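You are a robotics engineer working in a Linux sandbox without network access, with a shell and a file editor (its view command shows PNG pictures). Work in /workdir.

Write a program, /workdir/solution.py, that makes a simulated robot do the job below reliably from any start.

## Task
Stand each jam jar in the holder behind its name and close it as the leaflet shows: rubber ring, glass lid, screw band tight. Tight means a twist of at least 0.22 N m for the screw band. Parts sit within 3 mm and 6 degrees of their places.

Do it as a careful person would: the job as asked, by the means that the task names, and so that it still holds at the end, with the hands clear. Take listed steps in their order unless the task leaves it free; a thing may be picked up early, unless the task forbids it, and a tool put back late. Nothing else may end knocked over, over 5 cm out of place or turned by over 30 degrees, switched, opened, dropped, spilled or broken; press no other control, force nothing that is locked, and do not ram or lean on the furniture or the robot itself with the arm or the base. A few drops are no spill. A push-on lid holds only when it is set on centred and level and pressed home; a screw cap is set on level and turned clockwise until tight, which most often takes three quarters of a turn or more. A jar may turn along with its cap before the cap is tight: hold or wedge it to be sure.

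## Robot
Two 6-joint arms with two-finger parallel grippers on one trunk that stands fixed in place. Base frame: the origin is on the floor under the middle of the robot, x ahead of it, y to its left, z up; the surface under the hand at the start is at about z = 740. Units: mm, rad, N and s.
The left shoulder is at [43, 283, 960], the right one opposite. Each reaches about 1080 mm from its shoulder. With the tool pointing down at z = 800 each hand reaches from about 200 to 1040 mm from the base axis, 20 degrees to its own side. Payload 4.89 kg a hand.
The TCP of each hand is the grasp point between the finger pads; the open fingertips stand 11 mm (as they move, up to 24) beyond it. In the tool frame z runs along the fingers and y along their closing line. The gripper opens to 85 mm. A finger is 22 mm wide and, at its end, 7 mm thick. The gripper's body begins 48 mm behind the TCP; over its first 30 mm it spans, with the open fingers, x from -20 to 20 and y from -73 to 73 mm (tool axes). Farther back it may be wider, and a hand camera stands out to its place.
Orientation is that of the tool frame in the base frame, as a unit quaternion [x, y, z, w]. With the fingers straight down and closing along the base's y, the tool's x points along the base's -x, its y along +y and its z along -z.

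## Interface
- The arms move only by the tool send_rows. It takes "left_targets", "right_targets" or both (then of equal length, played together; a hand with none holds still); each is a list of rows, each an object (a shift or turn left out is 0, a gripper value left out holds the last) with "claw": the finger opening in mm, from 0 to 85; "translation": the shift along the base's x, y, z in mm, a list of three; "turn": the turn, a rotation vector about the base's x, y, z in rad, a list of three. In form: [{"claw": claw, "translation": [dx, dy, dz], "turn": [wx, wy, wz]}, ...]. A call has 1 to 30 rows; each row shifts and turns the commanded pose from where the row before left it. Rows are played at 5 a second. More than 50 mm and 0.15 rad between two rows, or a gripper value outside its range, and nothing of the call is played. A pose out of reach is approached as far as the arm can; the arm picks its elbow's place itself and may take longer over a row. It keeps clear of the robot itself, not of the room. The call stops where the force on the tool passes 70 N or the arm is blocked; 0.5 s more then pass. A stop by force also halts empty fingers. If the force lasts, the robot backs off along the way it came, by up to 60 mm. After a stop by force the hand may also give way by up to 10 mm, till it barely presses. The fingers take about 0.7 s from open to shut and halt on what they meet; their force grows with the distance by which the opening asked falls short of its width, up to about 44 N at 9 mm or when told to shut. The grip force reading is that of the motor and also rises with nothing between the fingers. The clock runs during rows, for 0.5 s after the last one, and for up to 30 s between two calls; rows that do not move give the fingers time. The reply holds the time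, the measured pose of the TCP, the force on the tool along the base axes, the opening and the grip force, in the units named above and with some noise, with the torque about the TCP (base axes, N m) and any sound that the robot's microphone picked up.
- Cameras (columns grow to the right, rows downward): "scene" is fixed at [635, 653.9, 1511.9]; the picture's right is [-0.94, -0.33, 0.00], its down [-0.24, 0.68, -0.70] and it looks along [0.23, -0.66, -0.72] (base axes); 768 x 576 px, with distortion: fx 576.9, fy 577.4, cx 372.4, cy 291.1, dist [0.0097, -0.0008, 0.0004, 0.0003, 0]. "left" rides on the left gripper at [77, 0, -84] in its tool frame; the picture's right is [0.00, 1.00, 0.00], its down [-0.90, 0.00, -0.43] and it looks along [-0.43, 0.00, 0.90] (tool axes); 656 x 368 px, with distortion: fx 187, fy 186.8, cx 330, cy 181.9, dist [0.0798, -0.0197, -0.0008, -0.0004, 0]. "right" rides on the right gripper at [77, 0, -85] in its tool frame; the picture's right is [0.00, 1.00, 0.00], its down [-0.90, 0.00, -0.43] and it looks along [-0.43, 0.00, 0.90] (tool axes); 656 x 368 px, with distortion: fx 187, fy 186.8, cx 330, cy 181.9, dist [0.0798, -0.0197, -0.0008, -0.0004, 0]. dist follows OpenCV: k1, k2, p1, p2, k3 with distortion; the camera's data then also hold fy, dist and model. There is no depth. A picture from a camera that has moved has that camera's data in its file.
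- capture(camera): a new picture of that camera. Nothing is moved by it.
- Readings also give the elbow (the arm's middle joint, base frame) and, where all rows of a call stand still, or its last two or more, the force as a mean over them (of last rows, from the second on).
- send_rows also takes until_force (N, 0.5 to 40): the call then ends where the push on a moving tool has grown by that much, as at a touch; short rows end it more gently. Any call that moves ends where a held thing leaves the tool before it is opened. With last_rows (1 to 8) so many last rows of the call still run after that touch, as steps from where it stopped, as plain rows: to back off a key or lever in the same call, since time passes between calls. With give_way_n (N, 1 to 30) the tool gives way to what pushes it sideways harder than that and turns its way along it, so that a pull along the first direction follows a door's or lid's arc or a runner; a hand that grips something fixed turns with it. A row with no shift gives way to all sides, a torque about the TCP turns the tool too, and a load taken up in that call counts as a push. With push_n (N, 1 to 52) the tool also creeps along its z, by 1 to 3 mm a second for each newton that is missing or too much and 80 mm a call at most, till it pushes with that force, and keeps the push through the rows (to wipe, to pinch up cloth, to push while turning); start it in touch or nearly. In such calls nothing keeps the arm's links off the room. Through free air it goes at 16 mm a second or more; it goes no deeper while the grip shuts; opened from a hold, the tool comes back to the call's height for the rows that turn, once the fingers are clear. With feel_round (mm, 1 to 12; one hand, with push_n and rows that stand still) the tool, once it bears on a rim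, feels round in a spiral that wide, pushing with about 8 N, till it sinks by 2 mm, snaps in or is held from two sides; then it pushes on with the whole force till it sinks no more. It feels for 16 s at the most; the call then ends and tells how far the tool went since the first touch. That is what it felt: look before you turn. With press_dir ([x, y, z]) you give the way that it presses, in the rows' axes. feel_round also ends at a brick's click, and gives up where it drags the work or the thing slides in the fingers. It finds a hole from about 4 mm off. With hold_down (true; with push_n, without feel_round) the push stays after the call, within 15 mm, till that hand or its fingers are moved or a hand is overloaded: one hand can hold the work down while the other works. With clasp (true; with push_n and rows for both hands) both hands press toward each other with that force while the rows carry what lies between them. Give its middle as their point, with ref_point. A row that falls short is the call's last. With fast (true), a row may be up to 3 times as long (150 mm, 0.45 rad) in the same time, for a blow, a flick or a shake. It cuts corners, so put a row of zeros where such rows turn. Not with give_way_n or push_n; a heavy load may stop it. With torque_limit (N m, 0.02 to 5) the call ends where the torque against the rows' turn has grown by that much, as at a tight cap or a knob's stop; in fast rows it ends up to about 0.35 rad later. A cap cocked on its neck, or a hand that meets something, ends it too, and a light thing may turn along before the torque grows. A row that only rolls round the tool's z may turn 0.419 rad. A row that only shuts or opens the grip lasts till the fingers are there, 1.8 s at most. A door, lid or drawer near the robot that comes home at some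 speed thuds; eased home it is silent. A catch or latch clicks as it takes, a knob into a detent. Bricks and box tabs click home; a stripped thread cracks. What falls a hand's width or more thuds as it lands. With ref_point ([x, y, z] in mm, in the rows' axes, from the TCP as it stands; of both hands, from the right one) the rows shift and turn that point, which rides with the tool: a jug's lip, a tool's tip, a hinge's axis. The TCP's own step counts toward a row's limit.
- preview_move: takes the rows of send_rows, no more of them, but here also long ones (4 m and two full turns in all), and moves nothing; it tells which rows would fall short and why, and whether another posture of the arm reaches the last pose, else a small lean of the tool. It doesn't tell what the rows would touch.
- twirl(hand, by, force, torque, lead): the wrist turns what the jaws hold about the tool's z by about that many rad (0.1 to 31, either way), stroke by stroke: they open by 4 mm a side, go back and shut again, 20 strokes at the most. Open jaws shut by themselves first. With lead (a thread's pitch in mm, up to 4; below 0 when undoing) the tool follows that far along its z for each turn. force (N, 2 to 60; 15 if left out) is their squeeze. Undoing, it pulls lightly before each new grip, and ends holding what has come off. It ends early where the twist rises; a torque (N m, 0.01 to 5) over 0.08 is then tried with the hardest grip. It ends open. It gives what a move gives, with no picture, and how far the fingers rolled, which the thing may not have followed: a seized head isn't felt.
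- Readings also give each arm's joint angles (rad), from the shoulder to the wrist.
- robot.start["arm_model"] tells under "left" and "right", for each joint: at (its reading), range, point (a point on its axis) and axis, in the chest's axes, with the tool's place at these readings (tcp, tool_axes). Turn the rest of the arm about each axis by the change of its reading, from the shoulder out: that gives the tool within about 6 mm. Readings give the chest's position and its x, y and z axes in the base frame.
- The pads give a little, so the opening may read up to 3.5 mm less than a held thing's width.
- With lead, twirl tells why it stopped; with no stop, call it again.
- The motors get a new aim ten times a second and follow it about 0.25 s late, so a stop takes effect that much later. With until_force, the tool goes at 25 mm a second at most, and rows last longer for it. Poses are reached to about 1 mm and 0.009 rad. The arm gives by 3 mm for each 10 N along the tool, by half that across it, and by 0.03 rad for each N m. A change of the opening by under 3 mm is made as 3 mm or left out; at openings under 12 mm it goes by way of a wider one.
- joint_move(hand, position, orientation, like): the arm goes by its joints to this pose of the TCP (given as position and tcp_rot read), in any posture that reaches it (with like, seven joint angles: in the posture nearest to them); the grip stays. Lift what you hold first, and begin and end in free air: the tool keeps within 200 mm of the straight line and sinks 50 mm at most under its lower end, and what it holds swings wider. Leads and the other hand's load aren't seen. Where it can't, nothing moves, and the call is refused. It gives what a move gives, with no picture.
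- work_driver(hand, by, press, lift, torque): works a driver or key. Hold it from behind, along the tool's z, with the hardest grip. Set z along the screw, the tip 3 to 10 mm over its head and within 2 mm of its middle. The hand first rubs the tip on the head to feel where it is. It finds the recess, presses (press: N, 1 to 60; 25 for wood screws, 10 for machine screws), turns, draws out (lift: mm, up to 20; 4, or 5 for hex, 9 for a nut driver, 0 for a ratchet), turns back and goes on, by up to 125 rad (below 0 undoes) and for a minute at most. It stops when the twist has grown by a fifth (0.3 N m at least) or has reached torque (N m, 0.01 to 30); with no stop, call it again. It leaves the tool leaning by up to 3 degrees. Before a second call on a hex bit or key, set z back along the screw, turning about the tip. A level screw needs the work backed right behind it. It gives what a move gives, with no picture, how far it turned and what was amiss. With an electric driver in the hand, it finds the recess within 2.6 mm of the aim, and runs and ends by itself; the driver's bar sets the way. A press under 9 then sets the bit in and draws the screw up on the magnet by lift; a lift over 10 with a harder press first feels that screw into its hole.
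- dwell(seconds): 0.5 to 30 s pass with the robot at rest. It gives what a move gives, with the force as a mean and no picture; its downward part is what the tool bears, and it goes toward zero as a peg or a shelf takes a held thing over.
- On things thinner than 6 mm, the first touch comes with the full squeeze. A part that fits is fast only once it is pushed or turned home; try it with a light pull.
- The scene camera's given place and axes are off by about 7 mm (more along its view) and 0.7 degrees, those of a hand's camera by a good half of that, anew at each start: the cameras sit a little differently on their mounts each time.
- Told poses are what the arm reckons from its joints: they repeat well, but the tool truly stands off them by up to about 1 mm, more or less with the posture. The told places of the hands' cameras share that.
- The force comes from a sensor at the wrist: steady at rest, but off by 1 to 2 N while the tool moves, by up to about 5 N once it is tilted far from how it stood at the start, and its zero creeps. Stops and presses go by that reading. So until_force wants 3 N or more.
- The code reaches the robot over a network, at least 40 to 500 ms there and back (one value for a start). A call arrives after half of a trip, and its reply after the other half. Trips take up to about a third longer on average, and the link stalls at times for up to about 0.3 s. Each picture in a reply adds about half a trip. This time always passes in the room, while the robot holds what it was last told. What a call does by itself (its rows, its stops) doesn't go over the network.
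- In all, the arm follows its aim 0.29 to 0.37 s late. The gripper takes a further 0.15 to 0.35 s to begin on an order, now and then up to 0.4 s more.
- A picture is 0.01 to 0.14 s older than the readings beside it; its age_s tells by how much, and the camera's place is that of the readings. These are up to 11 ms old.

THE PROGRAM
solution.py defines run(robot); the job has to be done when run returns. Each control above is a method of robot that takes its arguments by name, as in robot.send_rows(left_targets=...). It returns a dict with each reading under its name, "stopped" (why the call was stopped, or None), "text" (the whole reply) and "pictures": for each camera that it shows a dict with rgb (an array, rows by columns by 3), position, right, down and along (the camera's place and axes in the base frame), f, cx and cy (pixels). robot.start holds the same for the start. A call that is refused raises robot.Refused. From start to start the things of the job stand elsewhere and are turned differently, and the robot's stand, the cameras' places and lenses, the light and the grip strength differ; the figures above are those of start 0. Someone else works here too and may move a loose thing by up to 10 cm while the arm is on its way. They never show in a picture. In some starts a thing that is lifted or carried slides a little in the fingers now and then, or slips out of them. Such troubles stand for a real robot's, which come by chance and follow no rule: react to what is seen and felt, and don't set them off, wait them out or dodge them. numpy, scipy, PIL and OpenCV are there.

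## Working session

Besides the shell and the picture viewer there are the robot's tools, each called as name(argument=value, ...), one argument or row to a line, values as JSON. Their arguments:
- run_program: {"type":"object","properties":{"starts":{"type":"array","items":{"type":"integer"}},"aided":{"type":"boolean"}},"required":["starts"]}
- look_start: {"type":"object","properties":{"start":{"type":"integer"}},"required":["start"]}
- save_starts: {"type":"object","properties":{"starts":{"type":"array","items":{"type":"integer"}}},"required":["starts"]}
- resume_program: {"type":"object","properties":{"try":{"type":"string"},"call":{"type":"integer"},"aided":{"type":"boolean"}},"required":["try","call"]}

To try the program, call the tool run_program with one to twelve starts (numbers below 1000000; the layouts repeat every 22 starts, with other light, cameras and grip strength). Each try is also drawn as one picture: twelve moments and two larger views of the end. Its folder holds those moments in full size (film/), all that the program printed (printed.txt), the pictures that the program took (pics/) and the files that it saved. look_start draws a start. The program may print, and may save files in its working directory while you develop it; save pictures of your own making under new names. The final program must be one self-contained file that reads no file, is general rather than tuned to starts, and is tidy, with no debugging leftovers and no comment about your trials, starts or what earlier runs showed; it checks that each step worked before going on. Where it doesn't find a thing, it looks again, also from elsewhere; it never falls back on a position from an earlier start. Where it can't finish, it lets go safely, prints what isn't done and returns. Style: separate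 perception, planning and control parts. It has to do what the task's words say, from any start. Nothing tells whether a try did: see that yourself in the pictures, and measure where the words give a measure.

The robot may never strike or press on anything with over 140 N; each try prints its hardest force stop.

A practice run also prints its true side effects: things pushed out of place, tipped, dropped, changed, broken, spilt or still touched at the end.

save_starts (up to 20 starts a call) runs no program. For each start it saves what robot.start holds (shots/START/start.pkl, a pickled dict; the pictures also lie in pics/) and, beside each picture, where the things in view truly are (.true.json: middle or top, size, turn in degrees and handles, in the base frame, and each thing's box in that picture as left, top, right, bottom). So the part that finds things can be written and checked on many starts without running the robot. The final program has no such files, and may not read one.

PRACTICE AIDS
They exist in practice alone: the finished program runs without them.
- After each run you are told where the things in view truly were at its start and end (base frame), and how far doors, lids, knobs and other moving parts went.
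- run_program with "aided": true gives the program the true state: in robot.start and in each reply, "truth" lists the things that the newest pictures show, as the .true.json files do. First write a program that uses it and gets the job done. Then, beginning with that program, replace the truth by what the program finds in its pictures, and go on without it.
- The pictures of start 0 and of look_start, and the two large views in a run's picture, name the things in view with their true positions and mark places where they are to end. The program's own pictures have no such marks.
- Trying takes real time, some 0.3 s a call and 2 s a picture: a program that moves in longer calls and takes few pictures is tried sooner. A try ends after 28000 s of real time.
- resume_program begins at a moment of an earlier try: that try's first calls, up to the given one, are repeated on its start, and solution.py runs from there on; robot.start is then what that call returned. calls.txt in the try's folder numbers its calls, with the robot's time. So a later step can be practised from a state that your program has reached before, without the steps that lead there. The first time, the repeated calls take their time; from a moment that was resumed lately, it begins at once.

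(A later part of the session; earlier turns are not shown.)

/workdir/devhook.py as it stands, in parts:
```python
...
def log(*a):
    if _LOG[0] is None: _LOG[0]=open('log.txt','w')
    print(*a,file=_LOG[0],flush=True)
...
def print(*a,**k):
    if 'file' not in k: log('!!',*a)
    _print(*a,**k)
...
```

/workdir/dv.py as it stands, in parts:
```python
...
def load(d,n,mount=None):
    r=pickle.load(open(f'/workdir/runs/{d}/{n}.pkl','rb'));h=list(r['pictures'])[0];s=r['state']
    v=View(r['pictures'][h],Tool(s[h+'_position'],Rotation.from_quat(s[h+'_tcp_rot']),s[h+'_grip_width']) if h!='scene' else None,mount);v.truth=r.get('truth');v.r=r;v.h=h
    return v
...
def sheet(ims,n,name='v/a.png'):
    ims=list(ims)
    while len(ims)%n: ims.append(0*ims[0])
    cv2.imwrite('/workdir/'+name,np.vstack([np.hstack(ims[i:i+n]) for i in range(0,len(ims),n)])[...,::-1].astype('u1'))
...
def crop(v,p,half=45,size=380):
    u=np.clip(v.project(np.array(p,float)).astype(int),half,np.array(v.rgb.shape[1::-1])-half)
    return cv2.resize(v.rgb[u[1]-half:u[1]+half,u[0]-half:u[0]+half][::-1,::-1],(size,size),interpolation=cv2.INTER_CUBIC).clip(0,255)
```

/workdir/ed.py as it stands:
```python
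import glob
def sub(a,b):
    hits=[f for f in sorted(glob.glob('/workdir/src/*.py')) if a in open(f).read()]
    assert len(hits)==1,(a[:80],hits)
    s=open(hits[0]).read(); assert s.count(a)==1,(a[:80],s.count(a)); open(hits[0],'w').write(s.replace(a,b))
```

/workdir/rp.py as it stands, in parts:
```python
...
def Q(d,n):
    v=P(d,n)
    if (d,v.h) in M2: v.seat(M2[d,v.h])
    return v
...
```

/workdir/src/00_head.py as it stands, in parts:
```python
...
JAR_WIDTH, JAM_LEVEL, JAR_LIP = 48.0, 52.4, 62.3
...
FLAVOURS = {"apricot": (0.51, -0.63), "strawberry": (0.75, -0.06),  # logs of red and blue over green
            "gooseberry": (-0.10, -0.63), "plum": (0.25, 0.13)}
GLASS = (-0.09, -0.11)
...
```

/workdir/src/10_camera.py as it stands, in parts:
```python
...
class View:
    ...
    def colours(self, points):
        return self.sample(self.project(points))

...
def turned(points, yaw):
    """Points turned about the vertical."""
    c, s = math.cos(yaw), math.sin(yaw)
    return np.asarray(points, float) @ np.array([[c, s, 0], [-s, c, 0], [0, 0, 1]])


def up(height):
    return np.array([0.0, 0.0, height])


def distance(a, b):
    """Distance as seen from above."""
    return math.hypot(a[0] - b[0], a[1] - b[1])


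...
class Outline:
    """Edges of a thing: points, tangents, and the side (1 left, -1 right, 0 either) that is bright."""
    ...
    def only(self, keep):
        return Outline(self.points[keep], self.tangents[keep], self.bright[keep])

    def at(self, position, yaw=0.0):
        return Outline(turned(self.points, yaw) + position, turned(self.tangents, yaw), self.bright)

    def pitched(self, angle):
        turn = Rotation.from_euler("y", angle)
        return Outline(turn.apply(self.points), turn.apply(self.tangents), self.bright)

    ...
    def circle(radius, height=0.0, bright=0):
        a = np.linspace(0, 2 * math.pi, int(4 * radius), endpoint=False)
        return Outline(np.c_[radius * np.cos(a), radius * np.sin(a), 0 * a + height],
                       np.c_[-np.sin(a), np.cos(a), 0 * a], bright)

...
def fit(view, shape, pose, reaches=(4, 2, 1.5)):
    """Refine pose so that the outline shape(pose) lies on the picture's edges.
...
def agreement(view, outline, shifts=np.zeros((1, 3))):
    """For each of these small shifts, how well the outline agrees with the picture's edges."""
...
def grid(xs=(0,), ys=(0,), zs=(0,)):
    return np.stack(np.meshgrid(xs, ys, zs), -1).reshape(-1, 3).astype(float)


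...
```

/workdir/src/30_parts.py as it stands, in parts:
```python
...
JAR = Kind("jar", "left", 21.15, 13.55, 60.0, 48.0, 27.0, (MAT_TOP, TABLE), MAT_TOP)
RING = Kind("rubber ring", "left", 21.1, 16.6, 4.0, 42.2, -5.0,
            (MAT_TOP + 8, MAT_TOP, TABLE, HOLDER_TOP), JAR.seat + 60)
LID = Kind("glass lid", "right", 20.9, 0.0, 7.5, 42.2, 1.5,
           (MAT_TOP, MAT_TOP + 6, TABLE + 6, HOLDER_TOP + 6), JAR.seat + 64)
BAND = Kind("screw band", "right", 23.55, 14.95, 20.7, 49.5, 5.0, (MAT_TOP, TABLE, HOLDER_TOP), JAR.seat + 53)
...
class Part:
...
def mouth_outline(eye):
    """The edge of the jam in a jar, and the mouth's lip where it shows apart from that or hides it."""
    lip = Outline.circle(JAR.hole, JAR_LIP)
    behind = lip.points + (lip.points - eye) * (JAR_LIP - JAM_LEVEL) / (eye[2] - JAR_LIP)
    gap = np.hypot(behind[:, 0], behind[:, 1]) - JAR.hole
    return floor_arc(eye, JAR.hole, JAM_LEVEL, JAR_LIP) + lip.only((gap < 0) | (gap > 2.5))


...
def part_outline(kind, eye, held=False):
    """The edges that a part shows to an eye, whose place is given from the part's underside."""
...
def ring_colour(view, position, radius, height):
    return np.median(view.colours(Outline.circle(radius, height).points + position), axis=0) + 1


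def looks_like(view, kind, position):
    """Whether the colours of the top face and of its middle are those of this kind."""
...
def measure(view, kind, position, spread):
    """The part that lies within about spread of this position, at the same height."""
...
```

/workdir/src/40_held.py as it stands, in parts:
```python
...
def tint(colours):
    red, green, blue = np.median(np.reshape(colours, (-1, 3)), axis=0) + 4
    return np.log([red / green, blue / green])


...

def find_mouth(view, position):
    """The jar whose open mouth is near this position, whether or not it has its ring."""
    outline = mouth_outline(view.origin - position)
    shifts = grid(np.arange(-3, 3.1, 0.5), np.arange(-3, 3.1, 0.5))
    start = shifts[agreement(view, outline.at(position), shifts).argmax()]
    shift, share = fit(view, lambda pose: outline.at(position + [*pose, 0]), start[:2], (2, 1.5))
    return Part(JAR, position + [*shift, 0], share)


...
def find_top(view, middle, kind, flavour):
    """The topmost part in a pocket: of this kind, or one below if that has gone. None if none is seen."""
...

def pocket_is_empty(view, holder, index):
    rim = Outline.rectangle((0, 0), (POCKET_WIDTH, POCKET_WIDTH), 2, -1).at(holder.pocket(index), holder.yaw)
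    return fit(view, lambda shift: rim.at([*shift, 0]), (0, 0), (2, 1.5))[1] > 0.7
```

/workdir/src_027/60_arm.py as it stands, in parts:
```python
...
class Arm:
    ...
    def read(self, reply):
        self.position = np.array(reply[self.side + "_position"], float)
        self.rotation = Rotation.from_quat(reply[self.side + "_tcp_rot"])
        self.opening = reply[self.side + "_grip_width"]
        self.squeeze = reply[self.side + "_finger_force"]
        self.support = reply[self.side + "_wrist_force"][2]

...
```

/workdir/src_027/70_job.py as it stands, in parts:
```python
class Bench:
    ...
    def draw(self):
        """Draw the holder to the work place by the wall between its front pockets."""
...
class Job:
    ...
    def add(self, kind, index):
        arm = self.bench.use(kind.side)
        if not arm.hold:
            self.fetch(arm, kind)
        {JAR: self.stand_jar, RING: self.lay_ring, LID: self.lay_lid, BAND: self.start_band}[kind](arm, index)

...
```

```bash
cd /workdir; python3 - <<'E'
from rp import *
import os
d='runs/025_start13'
for n in sorted(int(os.path.basename(f)[1:-4]) for f in glob.glob(d+'/p*.pkl')):
    if 185<n<256:
        r=pickle.load(open(f'{d}/p{n}.pkl','rb'));print(n,r['state']['t'],r['by'][1:],[(t['centre'],t['tilt']) for t in r['truth'] if 'ring' in t['name'] and t['centre'][0]<800])
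E
awk -v lo=205 -v hi=226 '/^#/{n=substr($1,2)+0} n>=lo&&n<=hi' runs/025_start13/log.txt | cut -c1-150 | grep -v pic
```

```text
195 367.7 ['look_into', 'lay_ring'] [([681.0, -47.0, 814.0], 0)]
197 371.2 ['search', 'fetch'] [([681.0, -47.0, 814.0], 0)]
200 376.6 ['fetch', 'add'] [([681.0, -47.0, 814.0], 0)]
212 396.9 ['still_holds', 'check_hold'] [([681.0, -47.0, 814.0], 0)]
215 402.0 ['look_into', 'lay_ring'] [([681.0, -47.0, 814.0], 0), ([732.0, 54.0, 847.0], 0)]
222 414.4 ['look_into', 'lay_ring'] [([681.0, -47.0, 814.0], 0), ([658.0, 32.0, 814.0], 0)]
224 417.6 ['search', 'fetch'] [([681.0, -47.0, 814.0], 0), ([658.0, 32.0, 814.0], 0)]
227 423.0 ['fetch', 'add'] [([681.0, -47.0, 814.0], 0), ([658.0, 32.0, 814.0], 0)]
239 443.0 ['still_holds', 'check_hold'] [([681.0, -47.0, 814.0], 0), ([658.0, 32.0, 814.0], 0)]
242 449.3 ['look_into', 'lay_ring'] [([681.0, -47.0, 814.0], 0), ([658.0, 32.0, 814.0], 0)]
253 467.4 ['look_into', 'lay_ring'] [([669.0, -4.0, 786.0], 136), ([757.0, -24.0, 814.0], 0), ([658.0, 32.0, 814.0], 0)]
255 470.6 ['search', 'fetch'] [([669.0, -4.0, 786.0], 136), ([757.0, -24.0, 814.0], 0), ([658.0, 32.0, 814.0], 0)]
#205 t386.2 l grip<pinch_lightly<fetch [842.9, 167.2, 777.1] [0.0, 0.0, 0.2] F [-0.3, -0.6, 0.9] Mz 0.02 w 47.2 0.1 
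#206 t387.9 l grip<pinch_lightly<fetch [843.0, 167.2, 777.1] [0.0, 0.0, 0.2] F [-0.4, -0.3, 0.9] Mz 0.01 w 42.0 0.2 
#207 t389.5 l grip<pinch_lightly<fetch [842.9, 167.2, 777.1] [0.0, 0.0, 0.2] F [-0.5, -0.3, 0.8] Mz 0.01 w 47.2 0.1 
#208 t391.1 l grip<pinch_lightly<fetch [842.9, 167.2, 777.1] [0.0, 0.0, 0.2] F [-0.8, -0.4, 1.0] Mz 0.02 w 42.0 2.5 
#209 t392.8 l grip<pinch_lightly<fetch [843.0, 167.2, 777.1] [0.0, 0.0, 0.2] F [-0.4, -0.3, 0.9] Mz 0.01 w 46.8 0.1 
#210 t394.4 l grip<pinch_lightly<fetch [842.9, 167.2, 777.1] [0.0, 0.0, 0.2] F [-0.5, -0.4, 0.9] Mz 0.01 w 42.0 0.6 
#211 t396.9 l move<fetch<add [842.7, 167.3, 801.5] [0.0, 0.0, 0.2] F [-0.2, -0.1, 0.0] Mz -0.01 w 42.0 0.4 
  = measure_hold rubber ring off [  0.24   0.14 -16.82] d [0.17 0.14 0.28] lean 0.0 dl 0.0 | true-est [ 0.06  0.56 -0.68] tilt 0 yaw -94.0 rubbe
#213 t399.5 l move<rise<go [842.9, 167.5, 861.9] [0.0, 0.0, 0.2] F [-0.1, 0.2, -0.4] Mz -0.02 w 42.0 0.5 
#214 t402.0 l move<go<look_into [731.0, 53.5, 862.6] [16.1, -0.1, -0.0] F [-0.2, 0.3, 0.0] Mz -0.01 w 42.0 0.9 
  = measure_hold rubber ring off [  0.51   0.01 -17.14] d [ 0.27 -0.14 -0.32] lean 0.0 dl 0.0 | true-est [ 0.51  0.35 -0.46] tilt 0 yaw -78.0 rubbe
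  = find_mouth jar [657.55  32.08 752.  ] sh 0.85 yaw 0 | true-est [ 0.45 -0.08  0.  ] tilt 0 yaw 107.0 plum 
#216 t404.6 l move<hover<lay_ring [656.8, 31.6, 862.4] [16.1, -0.1, -0.0] F [-0.4, 0.5, -0.2] Mz 0.0 w 42.0 0.3 
#217 t406.5 l move<settle<hover [657.0, 31.7, 837.1] [16.1, -0.1, -0.0] F [-0.1, -0.1, -0.3] Mz 0.01 w 42.0 0.2 
#218 t408.7 l press<sink<lay_ring [656.9, 31.9, 832.1] [16.2, -0.1, 0.2] F [-1.3, 1.1, 4.5] Mz 0.02 w 42.5 1.0 
#219 t410.9 l grip<release<leave [656.8, 31.9, 832.2] [16.1, -0.1, 0.1] F [-0.4, 0.7, 0.0] Mz 0.01 w 53.2 0.0 
#220 t412.6 l move<rise<go [657.0, 31.9, 858.8] [16.1, -0.1, 0.1] F [-0.9, 0.2, 0.1] Mz -0.01 w 53.2 0.0 
#221 t414.4 l move<go<look_into [731.4, 54.0, 859.3] [15.9, 0.3, 0.0] F [0.0, 0.2, 0.3] Mz 0.01 w 53.2 0.1 
  = find_mouth jar [657.78  32.62 752.  ] sh 0.98 yaw 0 | true-est [ 0.22 -0.62  0.  ] tilt 0 yaw 107.0 plum 
  = measure rubber ring [657.84  32.37 812.  ] sh 0.97 yaw 0 | true-est [ 0.16 -0.37  0.  ] tilt 0 yaw -78.0 rubbe
#223 t417.6 l move<go<search [899.4, 270.4, 949.3] [0.0, 0.3, 0.1] F [-0.3, 0.2, -0.2] Mz -0.01 w 85.2 0.0 
  = find_parts rubber ring [853. 327. 760.]1.00 [848. 247. 760.]1.00
#225 t421.3 l move<go<fetch [853.1, 327.0, 850.5] [0.0, -0.2, -0.1] F [-0.3, 0.0, 0.0] Mz 0.01 w 85.2 0.1 
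#226 t423.0 l move<go<fetch [853.0, 326.7, 816.6] [0.0, -0.1, -0.1] F [-0.1, 1.0, 0.1] Mz -0.01 w 85.2 0.0 
```

```bash
cd /workdir; cat > t32.py <<'E'
# look_into pictures with the true stack under them
from rp import *
import os
def cases(pat='02[57]_*'):
    for d in sorted(glob.glob('/workdir/runs/'+pat)):
        dn=os.path.basename(d)
        if dn in('027_start20',): continue
        for n in sorted(int(os.path.basename(f)[1:-4]) for f in glob.glob(d+'/p*.pkl')):
            r=pickle.load(open(f'{d}/p{n}.pkl','rb'))
            if r['by'][1]!='look_into': continue
            v=Q(dn,n);T=v.truth
            if dn=='027_start14' and v.h=='right': continue
            J=[t for t in T if 'jam jar' in t['name'] and t['centre'][2]<785 and distance(t['centre'],v.origin)<30]
            if not J: continue
            c=np.array(J[0]['centre'][:2])
            st=[(k,t['centre'][2]) for k in ('ring','lid','band') for t in T if k in t['name'] and distance(t['centre'],c)<5 and t['centre'][2]<822]
            yield dn,n,v,c,J[0]['name'].split()[0],st,len(T),r['by'][2]
if __name__=='__main__':
    C=list(cases());pickle.dump([(c[0],c[1])+c[3:] for c in C],open('cases.pkl','wb'))
    print(Counter(tuple(k for k,z in c[5]) for c in C))
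    L=[c for c in C if [k for k,z in c[5]]==['lid']][:2]
    A=[c for c in C if [k for k,z in c[5]]==['ring','lid'] and c[7]=='lay_lid'][::3][:16]
    sheet([crop(c[2],[*c[3],820],36,210) for c in L+A],6)
E
python3 t32.py
```

```text
Counter({(): 124, ('ring',): 82, ('ring', 'lid'): 70, ('ring', 'lid', 'band'): 29, ('ring', 'ring'): 9, ('lid',): 2, ('lid', 'band'): 1})
```

View /workdir/v/a.png

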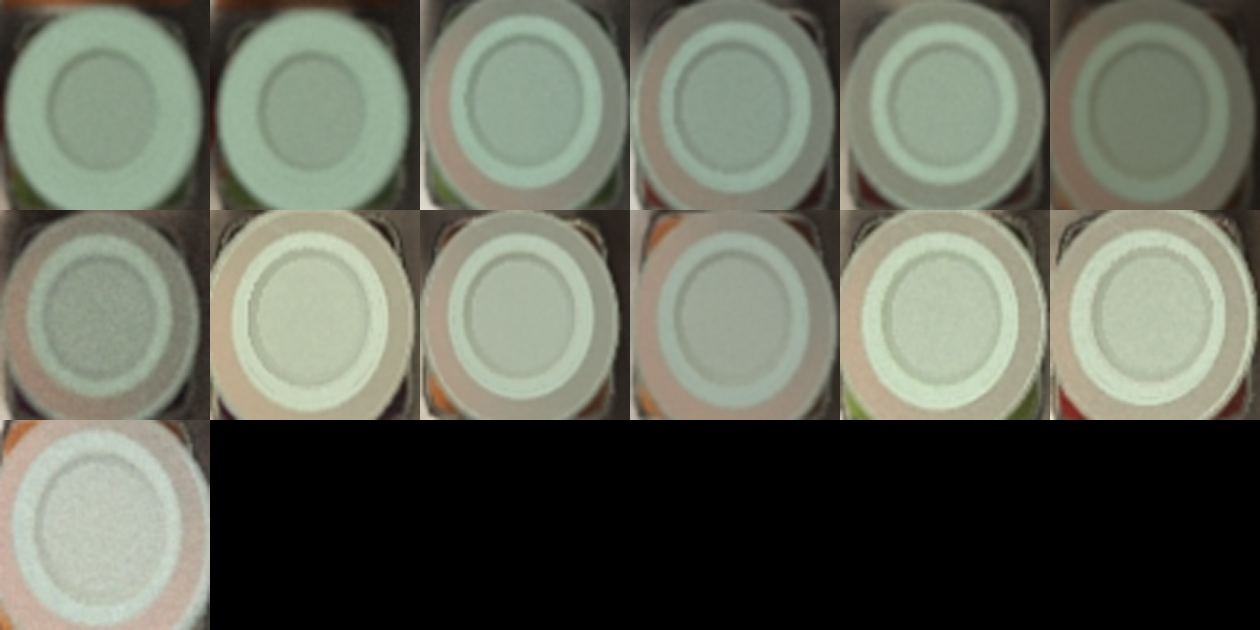

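```bash
cd /workdir; cat > t33.py <<'E'
from rp import *
from collections import defaultdict
C=pickle.load(open('cases.pkl','rb'));R=defaultdict(list)
for d,n,c,fl,st,nt,by in C:
    v=Q(d,n);ks=tuple(k for k,z in st)
    if by=='tighten' and 'band' not in ks: ks+=('band?',)
    kind=BAND if any('band' in k for k in ks) else LID if 'lid' in ks else RING if ks else JAR
    top=find_top(v,c,kind,fl)
    if top is None or top.kind is not kind or distance(top.position,c)>1.5: print('X',d,n,by,ks,fl,top and (top.kind.name,top.position[:2]-c,top.share))
    if top is None: continue
    R[ks,'share'].append(top.share)
    p=np.r_[top.position[:2],0]
    if kind is LID:
        t=lambda r,z:v.colours(Outline.circle(r,z).points+p)+4
        a,b=t(19,822),t(14.5,822)
        R[ks,'red'].append(np.median(np.log(a[:,0]/a[:,1]))-np.median(np.log(b[:,0]/b[:,1])));R[ks,'dark'].append(np.log(np.median(a[:,1])/np.median(b[:,1])))
    if kind in(JAR,RING):
        a=v.colours(Outline.circle(19,816).points+p)+4
        for q in(25,50,88): R[ks,f'rg{q}'].append(np.percentile(a[:,0]/a[:,1],q))
        R[ks,'white'].append(np.median(a.min(1)))
    core=tint(v.colours(Outline.circle(6.0).points+[*c,RING.seat]))
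    R[ks,'glassy'].append(np.linalg.norm(core-FLAVOURS[fl])-np.linalg.norm(core-GLASS))
for k,x in sorted(R.items()): print(k,len(x),np.percentile(x,[0,3,50,97,100]))
E
python3 t33.py
```

```text
X 025_start0 191 lay_ring () gooseberry None
X 025_start0 270 lay_ring () apricot None
X 025_start0 403 lay_lid ('ring',) plum None
X 025_start0 428 lay_lid ('ring',) apricot None
X 025_start0 617 screw_band ('ring', 'lid') strawberry None
X 025_start13 516 screw_band ('ring', 'lid') apricot None
X 025_start2 336 lay_lid ('ring',) gooseberry ('rubber ring', array([-0.2 ,  1.54]), np.float64(0.5555555555555556))
X 025_start2 360 lay_lid ('ring',) plum None
X 025_start2 385 lay_lid ('ring',) apricot None
X 025_start2 458 screw_band ('ring', 'lid') gooseberry None
X 025_start2 523 screw_band ('ring', 'lid') apricot ('glass lid', array([-0.74,  1.31]), np.float64(0.8072289156626506))
X 027_start10 157 stand_jar () gooseberry ('jar', array([-1.54,  0.25]), np.float64(0.6111111111111112))
X 027_start10 175 lay_ring () gooseberry ('jar', array([-1.53, -0.24]), np.float64(0.5370370370370371))
X 027_start10 260 lay_ring () strawberry None
X 027_start10 289 lay_lid ('ring',) gooseberry None
X 027_start10 349 lay_lid ('ring',) apricot None
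X 027_start10 376 lay_lid ('ring',) strawberry None
X 027_start11 575 lay_ring () strawberry None
X 027_start11 594 lay_ring () strawberry ('jar', array([0.68, 1.55]), np.float64(0.5370370370370371))
X 027_start11 619 lay_ring () strawberry None
X 027_start11 694 lay_ring () strawberry None
X 027_start14 74 stand_jar () strawberry None
X 027_start14 132 stand_jar () gooseberry None
X 027_start14 183 stand_jar () plum None
X 027_start14 203 lay_ring () gooseberry None
X 027_start14 244 lay_ring () plum None
X 027_start14 266 lay_ring ('ring',) plum None
X 027_start14 292 lay_ring ('ring',) apricot None
X 027_start14 315 lay_ring () strawberry None
X 027_start14 350 lay_ring () strawberry None
X 027_start14 371 lay_ring () strawberry None
X 027_start14 394 lay_ring () strawberry None
X 027_start14 421 lay_ring () strawberry None
X 027_start14 448 lay_ring () strawberry None
X 027_start15 80 stand_jar () strawberry None
X 027_start15 84 stand_jar () strawberry None
X 027_start15 88 stand_jar () strawberry None
X 027_start15 141 stand_jar () gooseberry None
X 027_start15 172 stand_jar () plum None
X 027_start15 176 stand_jar () plum None
X 027_start15 180 stand_jar () plum None
X 027_start15 200 lay_ring () gooseberry None
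X 027_start15 219 lay_ring () gooseberry None
X 027_start15 247 lay_ring () gooseberry None
X 027_start15 274 lay_ring () gooseberry None
X 027_start15 313 lay_ring () gooseberry None
X 027_start15 336 lay_ring ('ring',) gooseberry None
X 027_start15 340 lay_ring ('ring',) gooseberry None
X 027_start15 344 lay_ring ('ring',) gooseberry None
X 027_start15 362 lay_ring () plum None
X 027_start15 370 lay_ring ('ring',) plum None
X 027_start15 378 lay_ring ('ring',) plum None
X 027_start15 382 lay_ring ('ring',) plum None
X 027_start15 386 lay_ring ('ring',) plum None
X 027_start15 500 lay_ring () strawberry None
X 027_start15 595 lay_lid ('ring',) gooseberry None
X 027_start15 679 lay_lid ('ring',) apricot None
X 027_start3 485 lay_lid ('ring', 'lid') gooseberry ('glass lid', array([0.96, 1.28]), np.float64(0.963855421686747))
X 027_start3 752 start_band ('ring', 'lid') apricot ('glass lid', array([0.29, 1.56]), np.float64(0.8795180722891566))
X 027_start7 107 stand_jar () strawberry None
X 027_start7 133 stand_jar () apricot None
X 027_start7 409 lay_lid ('ring',) apricot None
X 027_start7 470 start_band ('ring', 'lid') gooseberry ('glass lid', array([-0.52,  1.52]), np.float64(0.891566265060241))
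X 027_start7 572 tighten ('ring', 'lid', 'band') apricot ('screw band', array([0.25, 1.51]), np.float64(0.7124183006535948))
X 027_start7 604 start_band ('ring', 'lid') strawberry ('glass lid', array([-0.17,  1.5 ]), np.float64(0.9156626506024096))
((), 'glassy') 91 [-0.84 -0.84 -0.52 -0.34 -0.18]
((), 'rg25') 91 [0.84 0.85 0.92 0.95 0.96]
((), 'rg50') 91 [0.85 0.86 0.92 0.96 0.96]
((), 'rg88') 91 [0.87 0.87 0.93 0.97 0.98]
((), 'share') 91 [0.52 0.54 0.69 1.   1.  ]
((), 'white') 91 [120.77 125.87 154.19 186.43 197.82]
(('lid',), 'dark') 2 [-0.01 -0.01 -0.01 -0.01 -0.01]
(('lid',), 'glassy') 2 [0.44 0.44 0.44 0.44 0.44]
(('lid',), 'red') 2 [0.   0.   0.01 0.01 0.01]
(('lid',), 'share') 2 [0.53 0.53 0.58 0.62 0.63]
(('lid', 'band'), 'glassy') 1 [0.46 0.46 0.46 0.46 0.46]
(('lid', 'band'), 'share') 1 [0.66 0.66 0.66 0.66 0.66]
(('ring',), 'glassy') 63 [-0.84 -0.84 -0.44 -0.25 -0.11]
(('ring',), 'rg25') 63 [1.79 1.83 2.25 2.54 2.57]
(('ring',), 'rg50') 63 [1.88 2.05 2.33 2.59 2.61]
(('ring',), 'rg88') 63 [2.17 2.23 2.49 2.67 2.69]
(('ring',), 'share') 63 [0.52 0.53 0.74 1.   1.  ]
(('ring',), 'white') 63 [22.54 23.05 33.69 81.24 92.67]
(('ring', 'lid'), 'dark') 64 [-0.31 -0.31 -0.25 -0.17 -0.15]
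(('ring', 'lid'), 'glassy') 64 [0.29 0.34 0.51 0.83 0.84]
(('ring', 'lid'), 'red') 64 [0.06 0.07 0.1  0.15 0.17]
(('ring', 'lid'), 'share') 64 [0.72 0.78 0.9  0.98 1.  ]
(('ring', 'lid', 'band'), 'glassy') 29 [0.3  0.34 0.51 0.8  0.83]
(('ring', 'lid', 'band'), 'share') 29 [0.58 0.63 0.78 0.89 0.9 ]
(('ring', 'lid', 'band?'), 'glassy') 3 [0.73 0.73 0.74 0.77 0.78]
(('ring', 'lid', 'band?'), 'share') 3 [0.73 0.73 0.75 0.86 0.86]
(('ring', 'ring'), 'glassy') 9 [-0.38 -0.38 -0.33 -0.21 -0.21]
(('ring', 'ring'), 'rg25') 9 [2.19 2.2  2.3  2.4  2.4 ]
(('ring', 'ring'), 'rg50') 9 [2.23 2.25 2.36 2.45 2.45]
(('ring', 'ring'), 'rg88') 9 [2.4  2.4  2.44 2.54 2.55]
(('ring', 'ring'), 'share') 9 [0.7  0.72 0.83 0.94 0.94]
(('ring', 'ring'), 'white') 9 [24.2  24.65 28.15 33.54 33.6 ]
```

```bash
cd /workdir; cat > t34.py <<'E'
from rp import *
C={(c[0],c[1]):c for c in pickle.load(open('cases.pkl','rb'))}
ims=[]
for key in [('027_start15',80),('027_start15',200),('027_start14',244),('027_start10',260),('027_start15',336),('027_start10',289),('027_start7',409),('027_start4',None)]:
    if key[1] is None: key=[k for k,c in C.items() if k[0]==key[0] and c[6]=='lay_ring'][0]
    d,n,c,fl,st,nt,by=C[key];v=Q(d,n);m=find_mouth(v,np.r_[c,752]);print(key,m.position[:2]-c,m.share,v.origin-m.position)
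    o=mouth_outline(v.origin-m.position).at(m.position)
    ims.append(draw(v,o.only(np.arange(len(o.points))%3==0),6,360))
sheet(ims,4)
E
python3 t34.py
```

```text
('027_start15', 80) [-0.28  0.42] 0.46296296296296297 [ -2.34  -3.85 193.39]
('027_start15', 200) [-0.31  0.87] 0.4444444444444444 [ -1.62  -4.73 197.11]
('027_start14', 244) [-0.17  1.17] 0.42592592592592593 [ -6.16  -0.5  200.9 ]
('027_start10', 260) [-0.93 -0.53] 0.5 [ -2.8    0.13 200.3 ]
('027_start15', 336) [0.07 1.88] 0.48148148148148145 [ -1.61  -4.6  195.06]
('027_start10', 289) [-1.39  0.9 ] 0.48148148148148145 [ -2.5   -0.79 204.77]
('027_start7', 409) [0.29 1.46] 0.5 [  3.55   1.9  187.06]
('027_start4', 197) [-0.04  0.17] 1.0 [  1.53   2.48 187.74]
```

View /workdir/v/a.png

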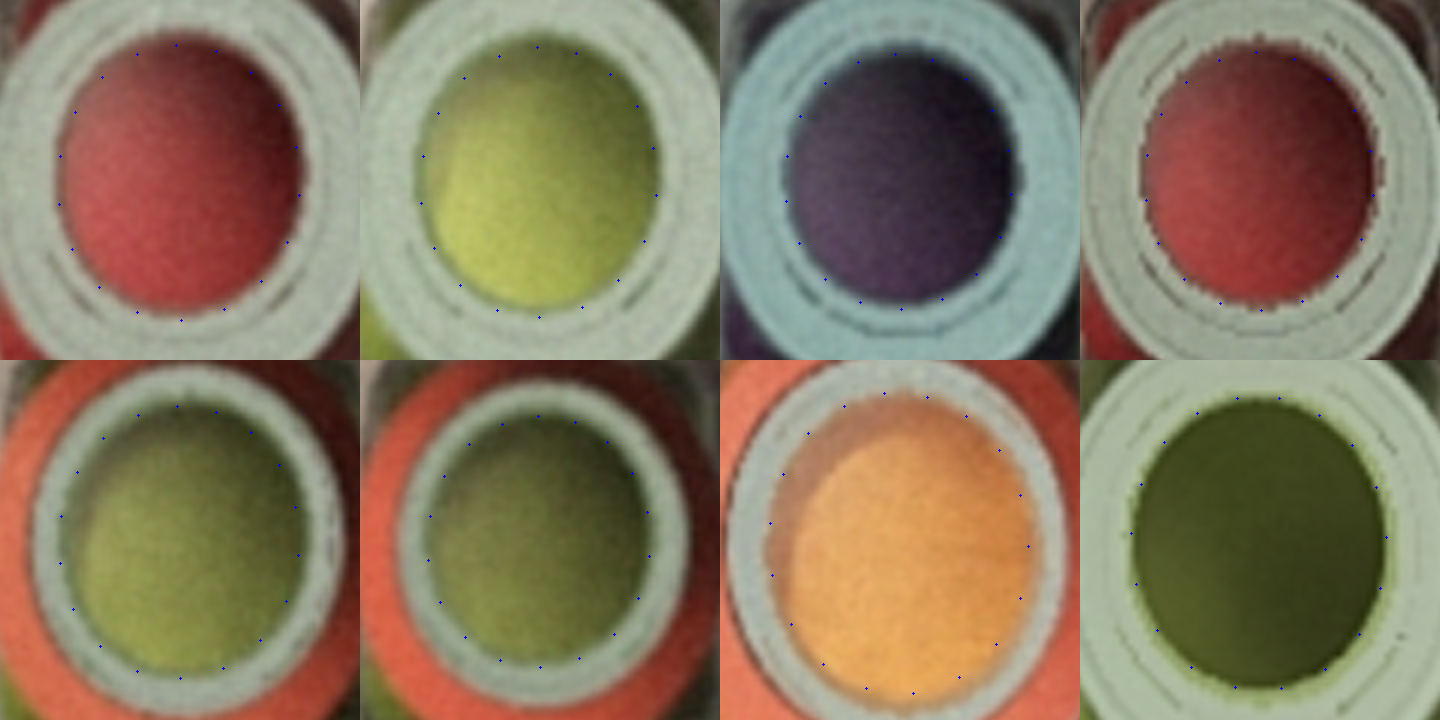

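```bash
cd /workdir; python3 - <<'E'
from ed import sub
import re
s=open('src/40_held.py').read()
a=s.index('def find_mouth');b=s.index('def pocket_is_empty')
s=s[:a]+'''def find_mouth(view, middle, bare):
    """The open jar straight below the camera. The edge of its mouth is that of the lip or of the jam."""
    def shape(pose):
        outline = Outline.circle(JAR.hole, pose[2], -1)
        if bare:
            outline += Outline.circle(JAR.radius, JAR.height)
        return outline.at([middle[0] + pose[0], middle[1] + pose[1], JAR.seat])

    shifts, fits = grid(np.arange(-3, 3.1, 0.5), np.arange(-3, 3.1, 0.5)), []
    for height in (JAM_LEVEL, JAR_LIP):
        start = shifts[agreement(view, shape([0, 0, height]), shifts).argmax()] + up(height)
        fits.append(fit(view, shape, start, (2, 1.5)))
    pose, share = max(fits, key=lambda item: item[1])
    return Part(JAR if bare else RING, np.r_[middle + pose[:2], JAR.seat], share)


def has_ring(view, middle, covered):
    """Whether rubber shows on a jar's rim; through a lid it shows darker and redder than the lip."""
    height = LID.seat + 6 if covered else RING.seat + RING.height
    rim, lip = (ring_colour(view, np.r_[middle, 0], radius, height) for radius in (19.0, 14.5))
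    if covered:
        return rim[1] < 0.93 * lip[1] or rim[0] / rim[1] > 1.04 * lip[0] / lip[1] or lip.min() > 235
    return rim[0] > 1.35 * rim[1]


def find_top(view, middle, kind, flavour):
    """The topmost part in a pocket: of this kind if that is a lid or band and is there, else what shows."""
    core = tint(view.colours(Outline.circle(6.0).points + [*middle, RING.seat]))
    if kind in (LID, BAND) and np.linalg.norm(core - GLASS) < np.linalg.norm(core - FLAVOURS[flavour]):
        top = max((measure(view, kind, np.r_[middle, kind.seat + rise], 3)
                   for rise in ((0, 1.5, 3, 4.5) if kind is BAND else (0,))), key=lambda part: part.share)
    else:
        top = find_mouth(view, middle, not has_ring(view, middle, False))
    return top if top.share > 0.5 and distance(top.position, middle) < 4 else None


'''+s[b:]
open('src/40_held.py','w').write(s)
E
sed -i 's/^    R\[ks,.share.\].append(top.share)/    R[ks,"share"].append(top.share);R[ks,"err"].append(distance(top.position,c))/' t33.py; python3 t33.py | grep -v "rg\|glassy\|white"
```

```text
X 025_start0 617 screw_band ('ring', 'lid') strawberry None
X 025_start13 516 screw_band ('ring', 'lid') apricot None
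X 025_start2 458 screw_band ('ring', 'lid') gooseberry None
X 025_start2 523 screw_band ('ring', 'lid') apricot ('glass lid', array([-0.74,  1.31]), np.float64(0.8072289156626506))
X 027_start10 349 lay_lid ('ring',) apricot ('rubber ring', array([-0.94,  1.18]), np.float64(1.0))
X 027_start3 263 lay_ring ('ring', 'ring') plum ('rubber ring', array([-1.63, -0.24]), np.float64(0.8888888888888888))
X 027_start3 485 lay_lid ('ring', 'lid') gooseberry ('glass lid', array([0.96, 1.28]), np.float64(0.963855421686747))
X 027_start3 752 start_band ('ring', 'lid') apricot ('glass lid', array([0.29, 1.56]), np.float64(0.8795180722891566))
X 027_start7 470 start_band ('ring', 'lid') gooseberry ('glass lid', array([-0.52,  1.52]), np.float64(0.891566265060241))
X 027_start7 572 tighten ('ring', 'lid', 'band') apricot ('screw band', array([0.25, 1.51]), np.float64(0.7124183006535948))
X 027_start7 604 start_band ('ring', 'lid') strawberry ('glass lid', array([-0.17,  1.5 ]), np.float64(0.9156626506024096))
((), 'err') 124 [0.02 0.13 0.57 1.13 1.25]
((), 'share') 124 [0.84 0.87 0.97 1.   1.  ]
(('lid',), 'dark') 2 [-0.01 -0.01 -0.01 -0.01 -0.01]
(('lid',), 'err') 2 [0.42 0.43 0.52 0.61 0.62]
(('lid',), 'red') 2 [0.   0.   0.01 0.01 0.01]
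(('lid',), 'share') 2 [0.53 0.53 0.58 0.62 0.63]
(('lid', 'band'), 'err') 1 [0.72 0.72 0.72 0.72 0.72]
(('lid', 'band'), 'share') 1 [0.66 0.66 0.66 0.66 0.66]
(('ring',), 'err') 82 [0.02 0.14 0.64 1.27 1.51]
(('ring',), 'share') 82 [0.8  0.88 0.98 1.   1.  ]
(('ring', 'lid'), 'dark') 64 [-0.31 -0.31 -0.25 -0.17 -0.15]
(('ring', 'lid'), 'err') 64 [0.08 0.14 0.68 1.59 1.6 ]
(('ring', 'lid'), 'red') 64 [0.06 0.07 0.1  0.15 0.17]
(('ring', 'lid'), 'share') 64 [0.72 0.78 0.9  0.98 1.  ]
(('ring', 'lid', 'band'), 'err') 29 [0.28 0.3  0.61 1.27 1.53]
(('ring', 'lid', 'band'), 'share') 29 [0.58 0.63 0.78 0.89 0.9 ]
(('ring', 'lid', 'band?'), 'err') 3 [0.86 0.86 0.87 0.98 0.99]
(('ring', 'lid', 'band?'), 'share') 3 [0.73 0.73 0.75 0.86 0.86]
(('ring', 'ring'), 'err') 9 [0.46 0.48 0.72 1.5  1.65]
(('ring', 'ring'), 'share') 9 [0.72 0.72 0.85 0.92 0.93]
```

```bash
cd /workdir; cat > t35.py <<'E'
from rp import *
import os
C=[]
for d in sorted(glob.glob('/workdir/runs/02[4-7]_*')):
    dn=os.path.basename(d);seen=set()
    for n in sorted(int(os.path.basename(f)[1:-4]) for f in glob.glob(d+'/p*.pkl')):
        r=pickle.load(open(f'{d}/p{n}.pkl','rb'))
        if r['by'][1] not in('choose','fetch','search') or 'left' not in r['pictures']: continue
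        for t in r.get('truth') or []:
            if 'ring' in t['name'] and 4<t['tilt']<176 and distance(t['centre'],r['state']['left_position'])<(90 if r['by'][1]!='search' else 150):
                k=(r['by'][1],tuple(t['centre']),tuple(np.round(np.array(r['state']['left_position'])/20)))
                if k not in seen: seen.add(k);C.append((dn,n,r['by'][1],t['centre'],t['tilt']))
for c in C: print(c)
sheet([crop(Q(c[0],c[1]),c[3],40,300) for c in C[:8]],4)
E
python3 t35.py
```

```text
('026_start1', 154, 'search', [710.0, 9.0, 782.0], 23)
('026_start1', 158, 'search', [710.0, 9.0, 782.0], 23)
('027_start12', 219, 'search', [830.0, 156.0, 761.0], 21)
('027_start12', 240, 'search', [830.0, 156.0, 761.0], 21)
('027_start12', 243, 'choose', [830.0, 156.0, 761.0], 21)
('027_start12', 288, 'search', [830.0, 156.0, 761.0], 21)
('027_start12', 291, 'choose', [830.0, 156.0, 761.0], 21)
('027_start12', 295, 'search', [830.0, 156.0, 761.0], 21)
('027_start12', 297, 'search', [830.0, 156.0, 761.0], 21)
('027_start12', 320, 'search', [830.0, 156.0, 761.0], 21)
('027_start15', 531, 'search', [844.0, 322.0, 761.0], 20)
('027_start15', 533, 'search', [844.0, 322.0, 761.0], 20)
('027_start15', 537, 'search', [844.0, 322.0, 761.0], 20)
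('027_start15', 540, 'choose', [844.0, 322.0, 761.0], 20)
('027_start15', 551, 'search', [844.0, 322.0, 761.0], 20)
('027_start15', 553, 'search', [844.0, 322.0, 761.0], 20)
('027_start20', 559, 'search', [835.0, 318.0, 762.0], 7)
('027_start20', 562, 'choose', [835.0, 318.0, 762.0], 7)
('027_start20', 581, 'search', [835.0, 316.0, 762.0], 7)
('027_start20', 581, 'search', [825.0, 237.0, 762.0], 5)
('027_start20', 584, 'choose', [854.0, 475.0, 762.0], 8)
('027_start20', 584, 'choose', [835.0, 316.0, 762.0], 7)
('027_start20', 600, 'search', [844.0, 393.0, 762.0], 9)
('027_start20', 600, 'search', [835.0, 314.0, 762.0], 6)
('027_start20', 600, 'search', [825.0, 234.0, 762.0], 8)
('027_start20', 603, 'choose', [844.0, 393.0, 762.0], 9)
('027_start20', 603, 'choose', [835.0, 314.0, 762.0], 6)
('027_start20', 603, 'choose', [825.0, 234.0, 762.0], 8)
('027_start20', 619, 'search', [842.0, 387.0, 762.0], 10)
('027_start20', 619, 'search', [833.0, 307.0, 761.0], 21)
('027_start20', 619, 'search', [824.0, 228.0, 762.0], 9)
('027_start20', 622, 'choose', [833.0, 307.0, 761.0], 21)
('027_start20', 622, 'choose', [824.0, 228.0, 762.0], 9)
```

View /workdir/v/a.png

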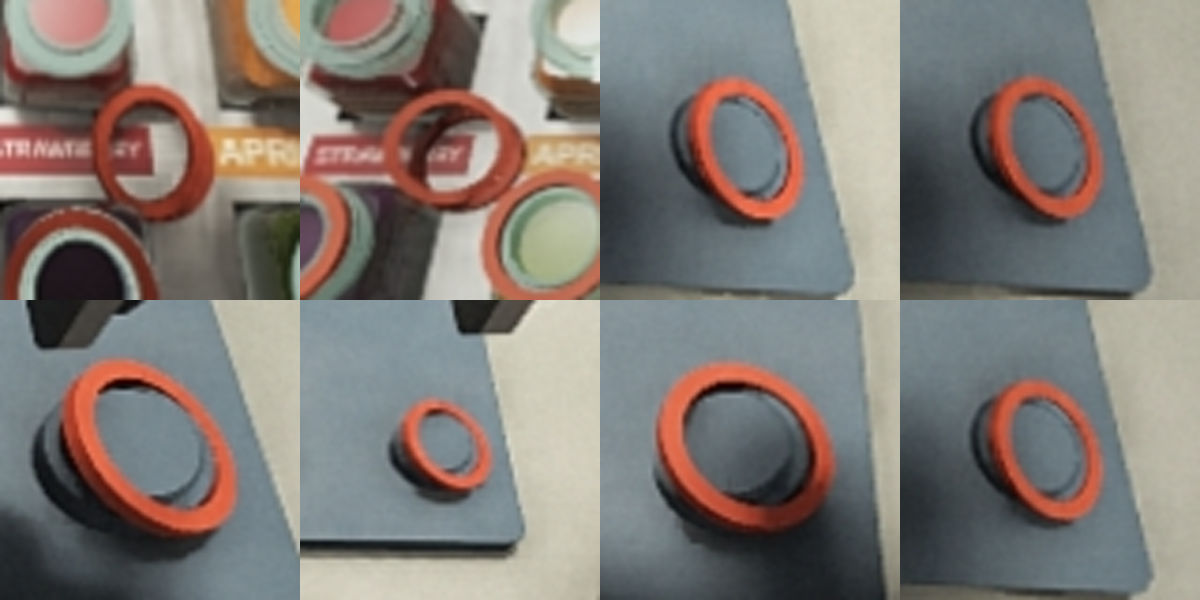

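```bash
cd /workdir; python3 - <<'E'
from ed import sub
sub('''    def pitched(self, angle):
        turn = Rotation.from_euler("y", angle)
''','''    def tilted(self, about_x, about_y):
        turn = Rotation.from_rotvec(np.radians([about_x, about_y, 0]))
''')
sub("outline.pitched(math.radians(sum(pose[3:])))","outline.tilted(0, sum(pose[3:]))")
sub('''    yaw: float = 0.0

    @property
    def on_holder''','''    yaw: float = 0.0
    slope: float = 0.0      # of a leaning ring, which rises in the direction of its yaw

    @property
    def on_holder''')
sub('''def find_parts(view, kind, rests):''','''def measure_leaning(view, position):
    """The ring near this position, whichever way it leans."""
    def shape(pose):
        outline = part_outline(RING, view.origin - position, True).tilted(*pose[3:])
        return outline.at(position + pose[:3])

    shifts, fits = grid(np.arange(-8.0, 8.1), np.arange(-8.0, 8.1)), []
    for direction in np.radians(np.arange(0, 360, 45)):
        tilt = turned([16, 0, 0], direction)[:2]
        shift = shifts[agreement(view, shape(np.r_[0, 0, 0, tilt]), shifts).argmax()]
        fits.append(fit(view, shape, np.r_[shift, tilt], (3, 2, 1.5)))
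    pose, share = max(fits, key=lambda item: item[1] - 0.003 * np.linalg.norm(item[0][2:]))
    return Part(RING, position + pose[:3], share, math.atan2(pose[3], -pose[4]),
                math.radians(math.hypot(*pose[3:])))


def find_parts(view, kind, rests):''')
E
cat >> t35.py <<'E'
print()
rng=np.random.default_rng(0)
for c in C:
    v=Q(c[0],c[1]);p=np.array(c[3])-up(2);g=np.r_[p[:2]+rng.uniform(-3,3,2),760];t0=time.time()
    f=measure(v,RING,g,6);m=measure_leaning(v,g)
    print(c[0],c[1],c[2],c[4],f'flat {f.share:.2f} {looks_like(v,RING,f.position)} | lean {m.share:.2f}',m.position-p,f'{math.degrees(m.slope):.0f} dir {math.degrees(m.yaw):.0f} {time.time()-t0:.1f}s')
E
python3 t35.py | sed -n '/^$/,$p'
```

```text
026_start1 154 search 23 flat 0.57 False | lean 0.81 [ 0.07 -0.08 -0.48] 23 dir 57 0.6s
026_start1 158 search 23 flat 0.67 True | lean 0.77 [-2.02 -4.4  -9.28] 1 dir -148 0.7s
027_start12 219 search 21 flat 0.59 True | lean 0.77 [ 0.45 -0.55 -1.55] 20 dir 89 0.6s
027_start12 240 search 21 flat 0.61 True | lean 0.77 [ 0.53 -1.04 -2.32] 19 dir 89 0.7s
027_start12 243 choose 21 flat 0.54 True | lean 0.81 [ 0.73 -0.13 -0.47] 21 dir 89 0.6s
027_start12 288 search 21 flat 0.62 True | lean 0.74 [ 3.43 -2.19 -5.12] 18 dir 89 0.7s
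027_start12 291 choose 21 flat 0.49 True | lean 0.76 [-0.02  0.76  0.52] 20 dir 90 0.6s
027_start12 295 search 21 flat 0.59 True | lean 0.71 [ 0.24 -0.91 -2.3 ] 19 dir 90 0.6s
027_start12 297 search 21 flat 0.59 True | lean 0.76 [ 4.36 -3.67 -5.54] 23 dir 96 0.7s
027_start12 320 search 21 flat 0.73 True | lean 0.72 [ 5.36 -3.79 -8.25] 17 dir 93 0.7s
027_start15 531 search 20 flat 0.70 True | lean 0.77 [ 0.51  0.92 -1.01] 38 dir 63 0.7s
027_start15 533 search 20 flat 0.45 True | lean 0.83 [ 5.57  1.52 -7.3 ] 22 dir -125 0.7s
027_start15 537 search 20 flat 0.68 True | lean 0.96 [ 1.3  -2.67 -4.93] 19 dir -89 0.8s
027_start15 540 choose 20 flat 0.41 True | lean 0.74 [-0.31 -0.2   0.3 ] 20 dir -123 0.6s
027_start15 551 search 20 flat 0.69 True | lean 0.72 [ 0.34  1.81 -4.96] 13 dir -121 0.6s
027_start15 553 search 20 flat 0.52 True | lean 0.84 [ 5.08  1.36 -6.18] 22 dir -124 0.6s
027_start20 559 search 7 flat 1.00 True | lean 1.00 [ 0.04 -0.73  0.98] 11 dir 74 0.5s
027_start20 562 choose 7 flat 0.68 True | lean 0.84 [  8.3    8.99 -10.29] 3 dir -59 0.7s
027_start20 581 search 7 flat 0.99 True | lean 1.00 [ 0.36 -0.46  0.33] 9 dir 64 0.7s
027_start20 581 search 5 flat 0.93 True | lean 0.98 [-0.3  -1.18 -1.72] 17 dir -91 0.5s
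027_start20 584 choose 8 flat 0.77 True | lean 0.82 [ 1.57  0.75 -0.69] 5 dir 109 0.6s
027_start20 584 choose 7 flat 0.57 True | lean 0.72 [ 1.89 -1.61 -0.62] 12 dir 105 0.7s
027_start20 600 search 9 flat 0.67 True | lean 0.98 [-0.07  1.43 -1.33] 32 dir 81 0.5s
027_start20 600 search 6 flat 0.99 True | lean 1.00 [ 0.34 -0.19  1.22] 11 dir 86 0.5s
027_start20 600 search 8 flat 0.91 True | lean 0.95 [-0.16 -0.89 -1.67] 19 dir -96 0.5s
027_start20 603 choose 9 flat 0.68 True | lean 0.84 [ 1.69  1.9  -1.1 ] 5 dir 88 0.6s
027_start20 603 choose 6 flat 0.76 True | lean 0.70 [ 1.8   0.17 -0.76] 8 dir 128 0.5s
027_start20 603 choose 8 flat 0.60 True | lean 0.73 [ 0.55  0.37 -0.64] 8 dir 85 0.5s
027_start20 619 search 10 flat 0.69 True | lean 0.95 [-0.28  0.87 -0.73] 29 dir 84 0.5s
027_start20 619 search 21 flat 0.98 True | lean 0.99 [ 0.36 -0.02 -2.85] 7 dir 81 0.7s
027_start20 619 search 9 flat 0.89 True | lean 0.96 [ 0.32 -1.02 -3.18] 20 dir -96 0.5s
027_start20 622 choose 21 flat 0.56 True | lean 0.73 [0.58 0.5  0.93] 17 dir 96 0.5s
027_start20 622 choose 9 flat 0.61 True | lean 0.80 [ 1.2   0.38 -0.61] 10 dir 115 0.6s
```

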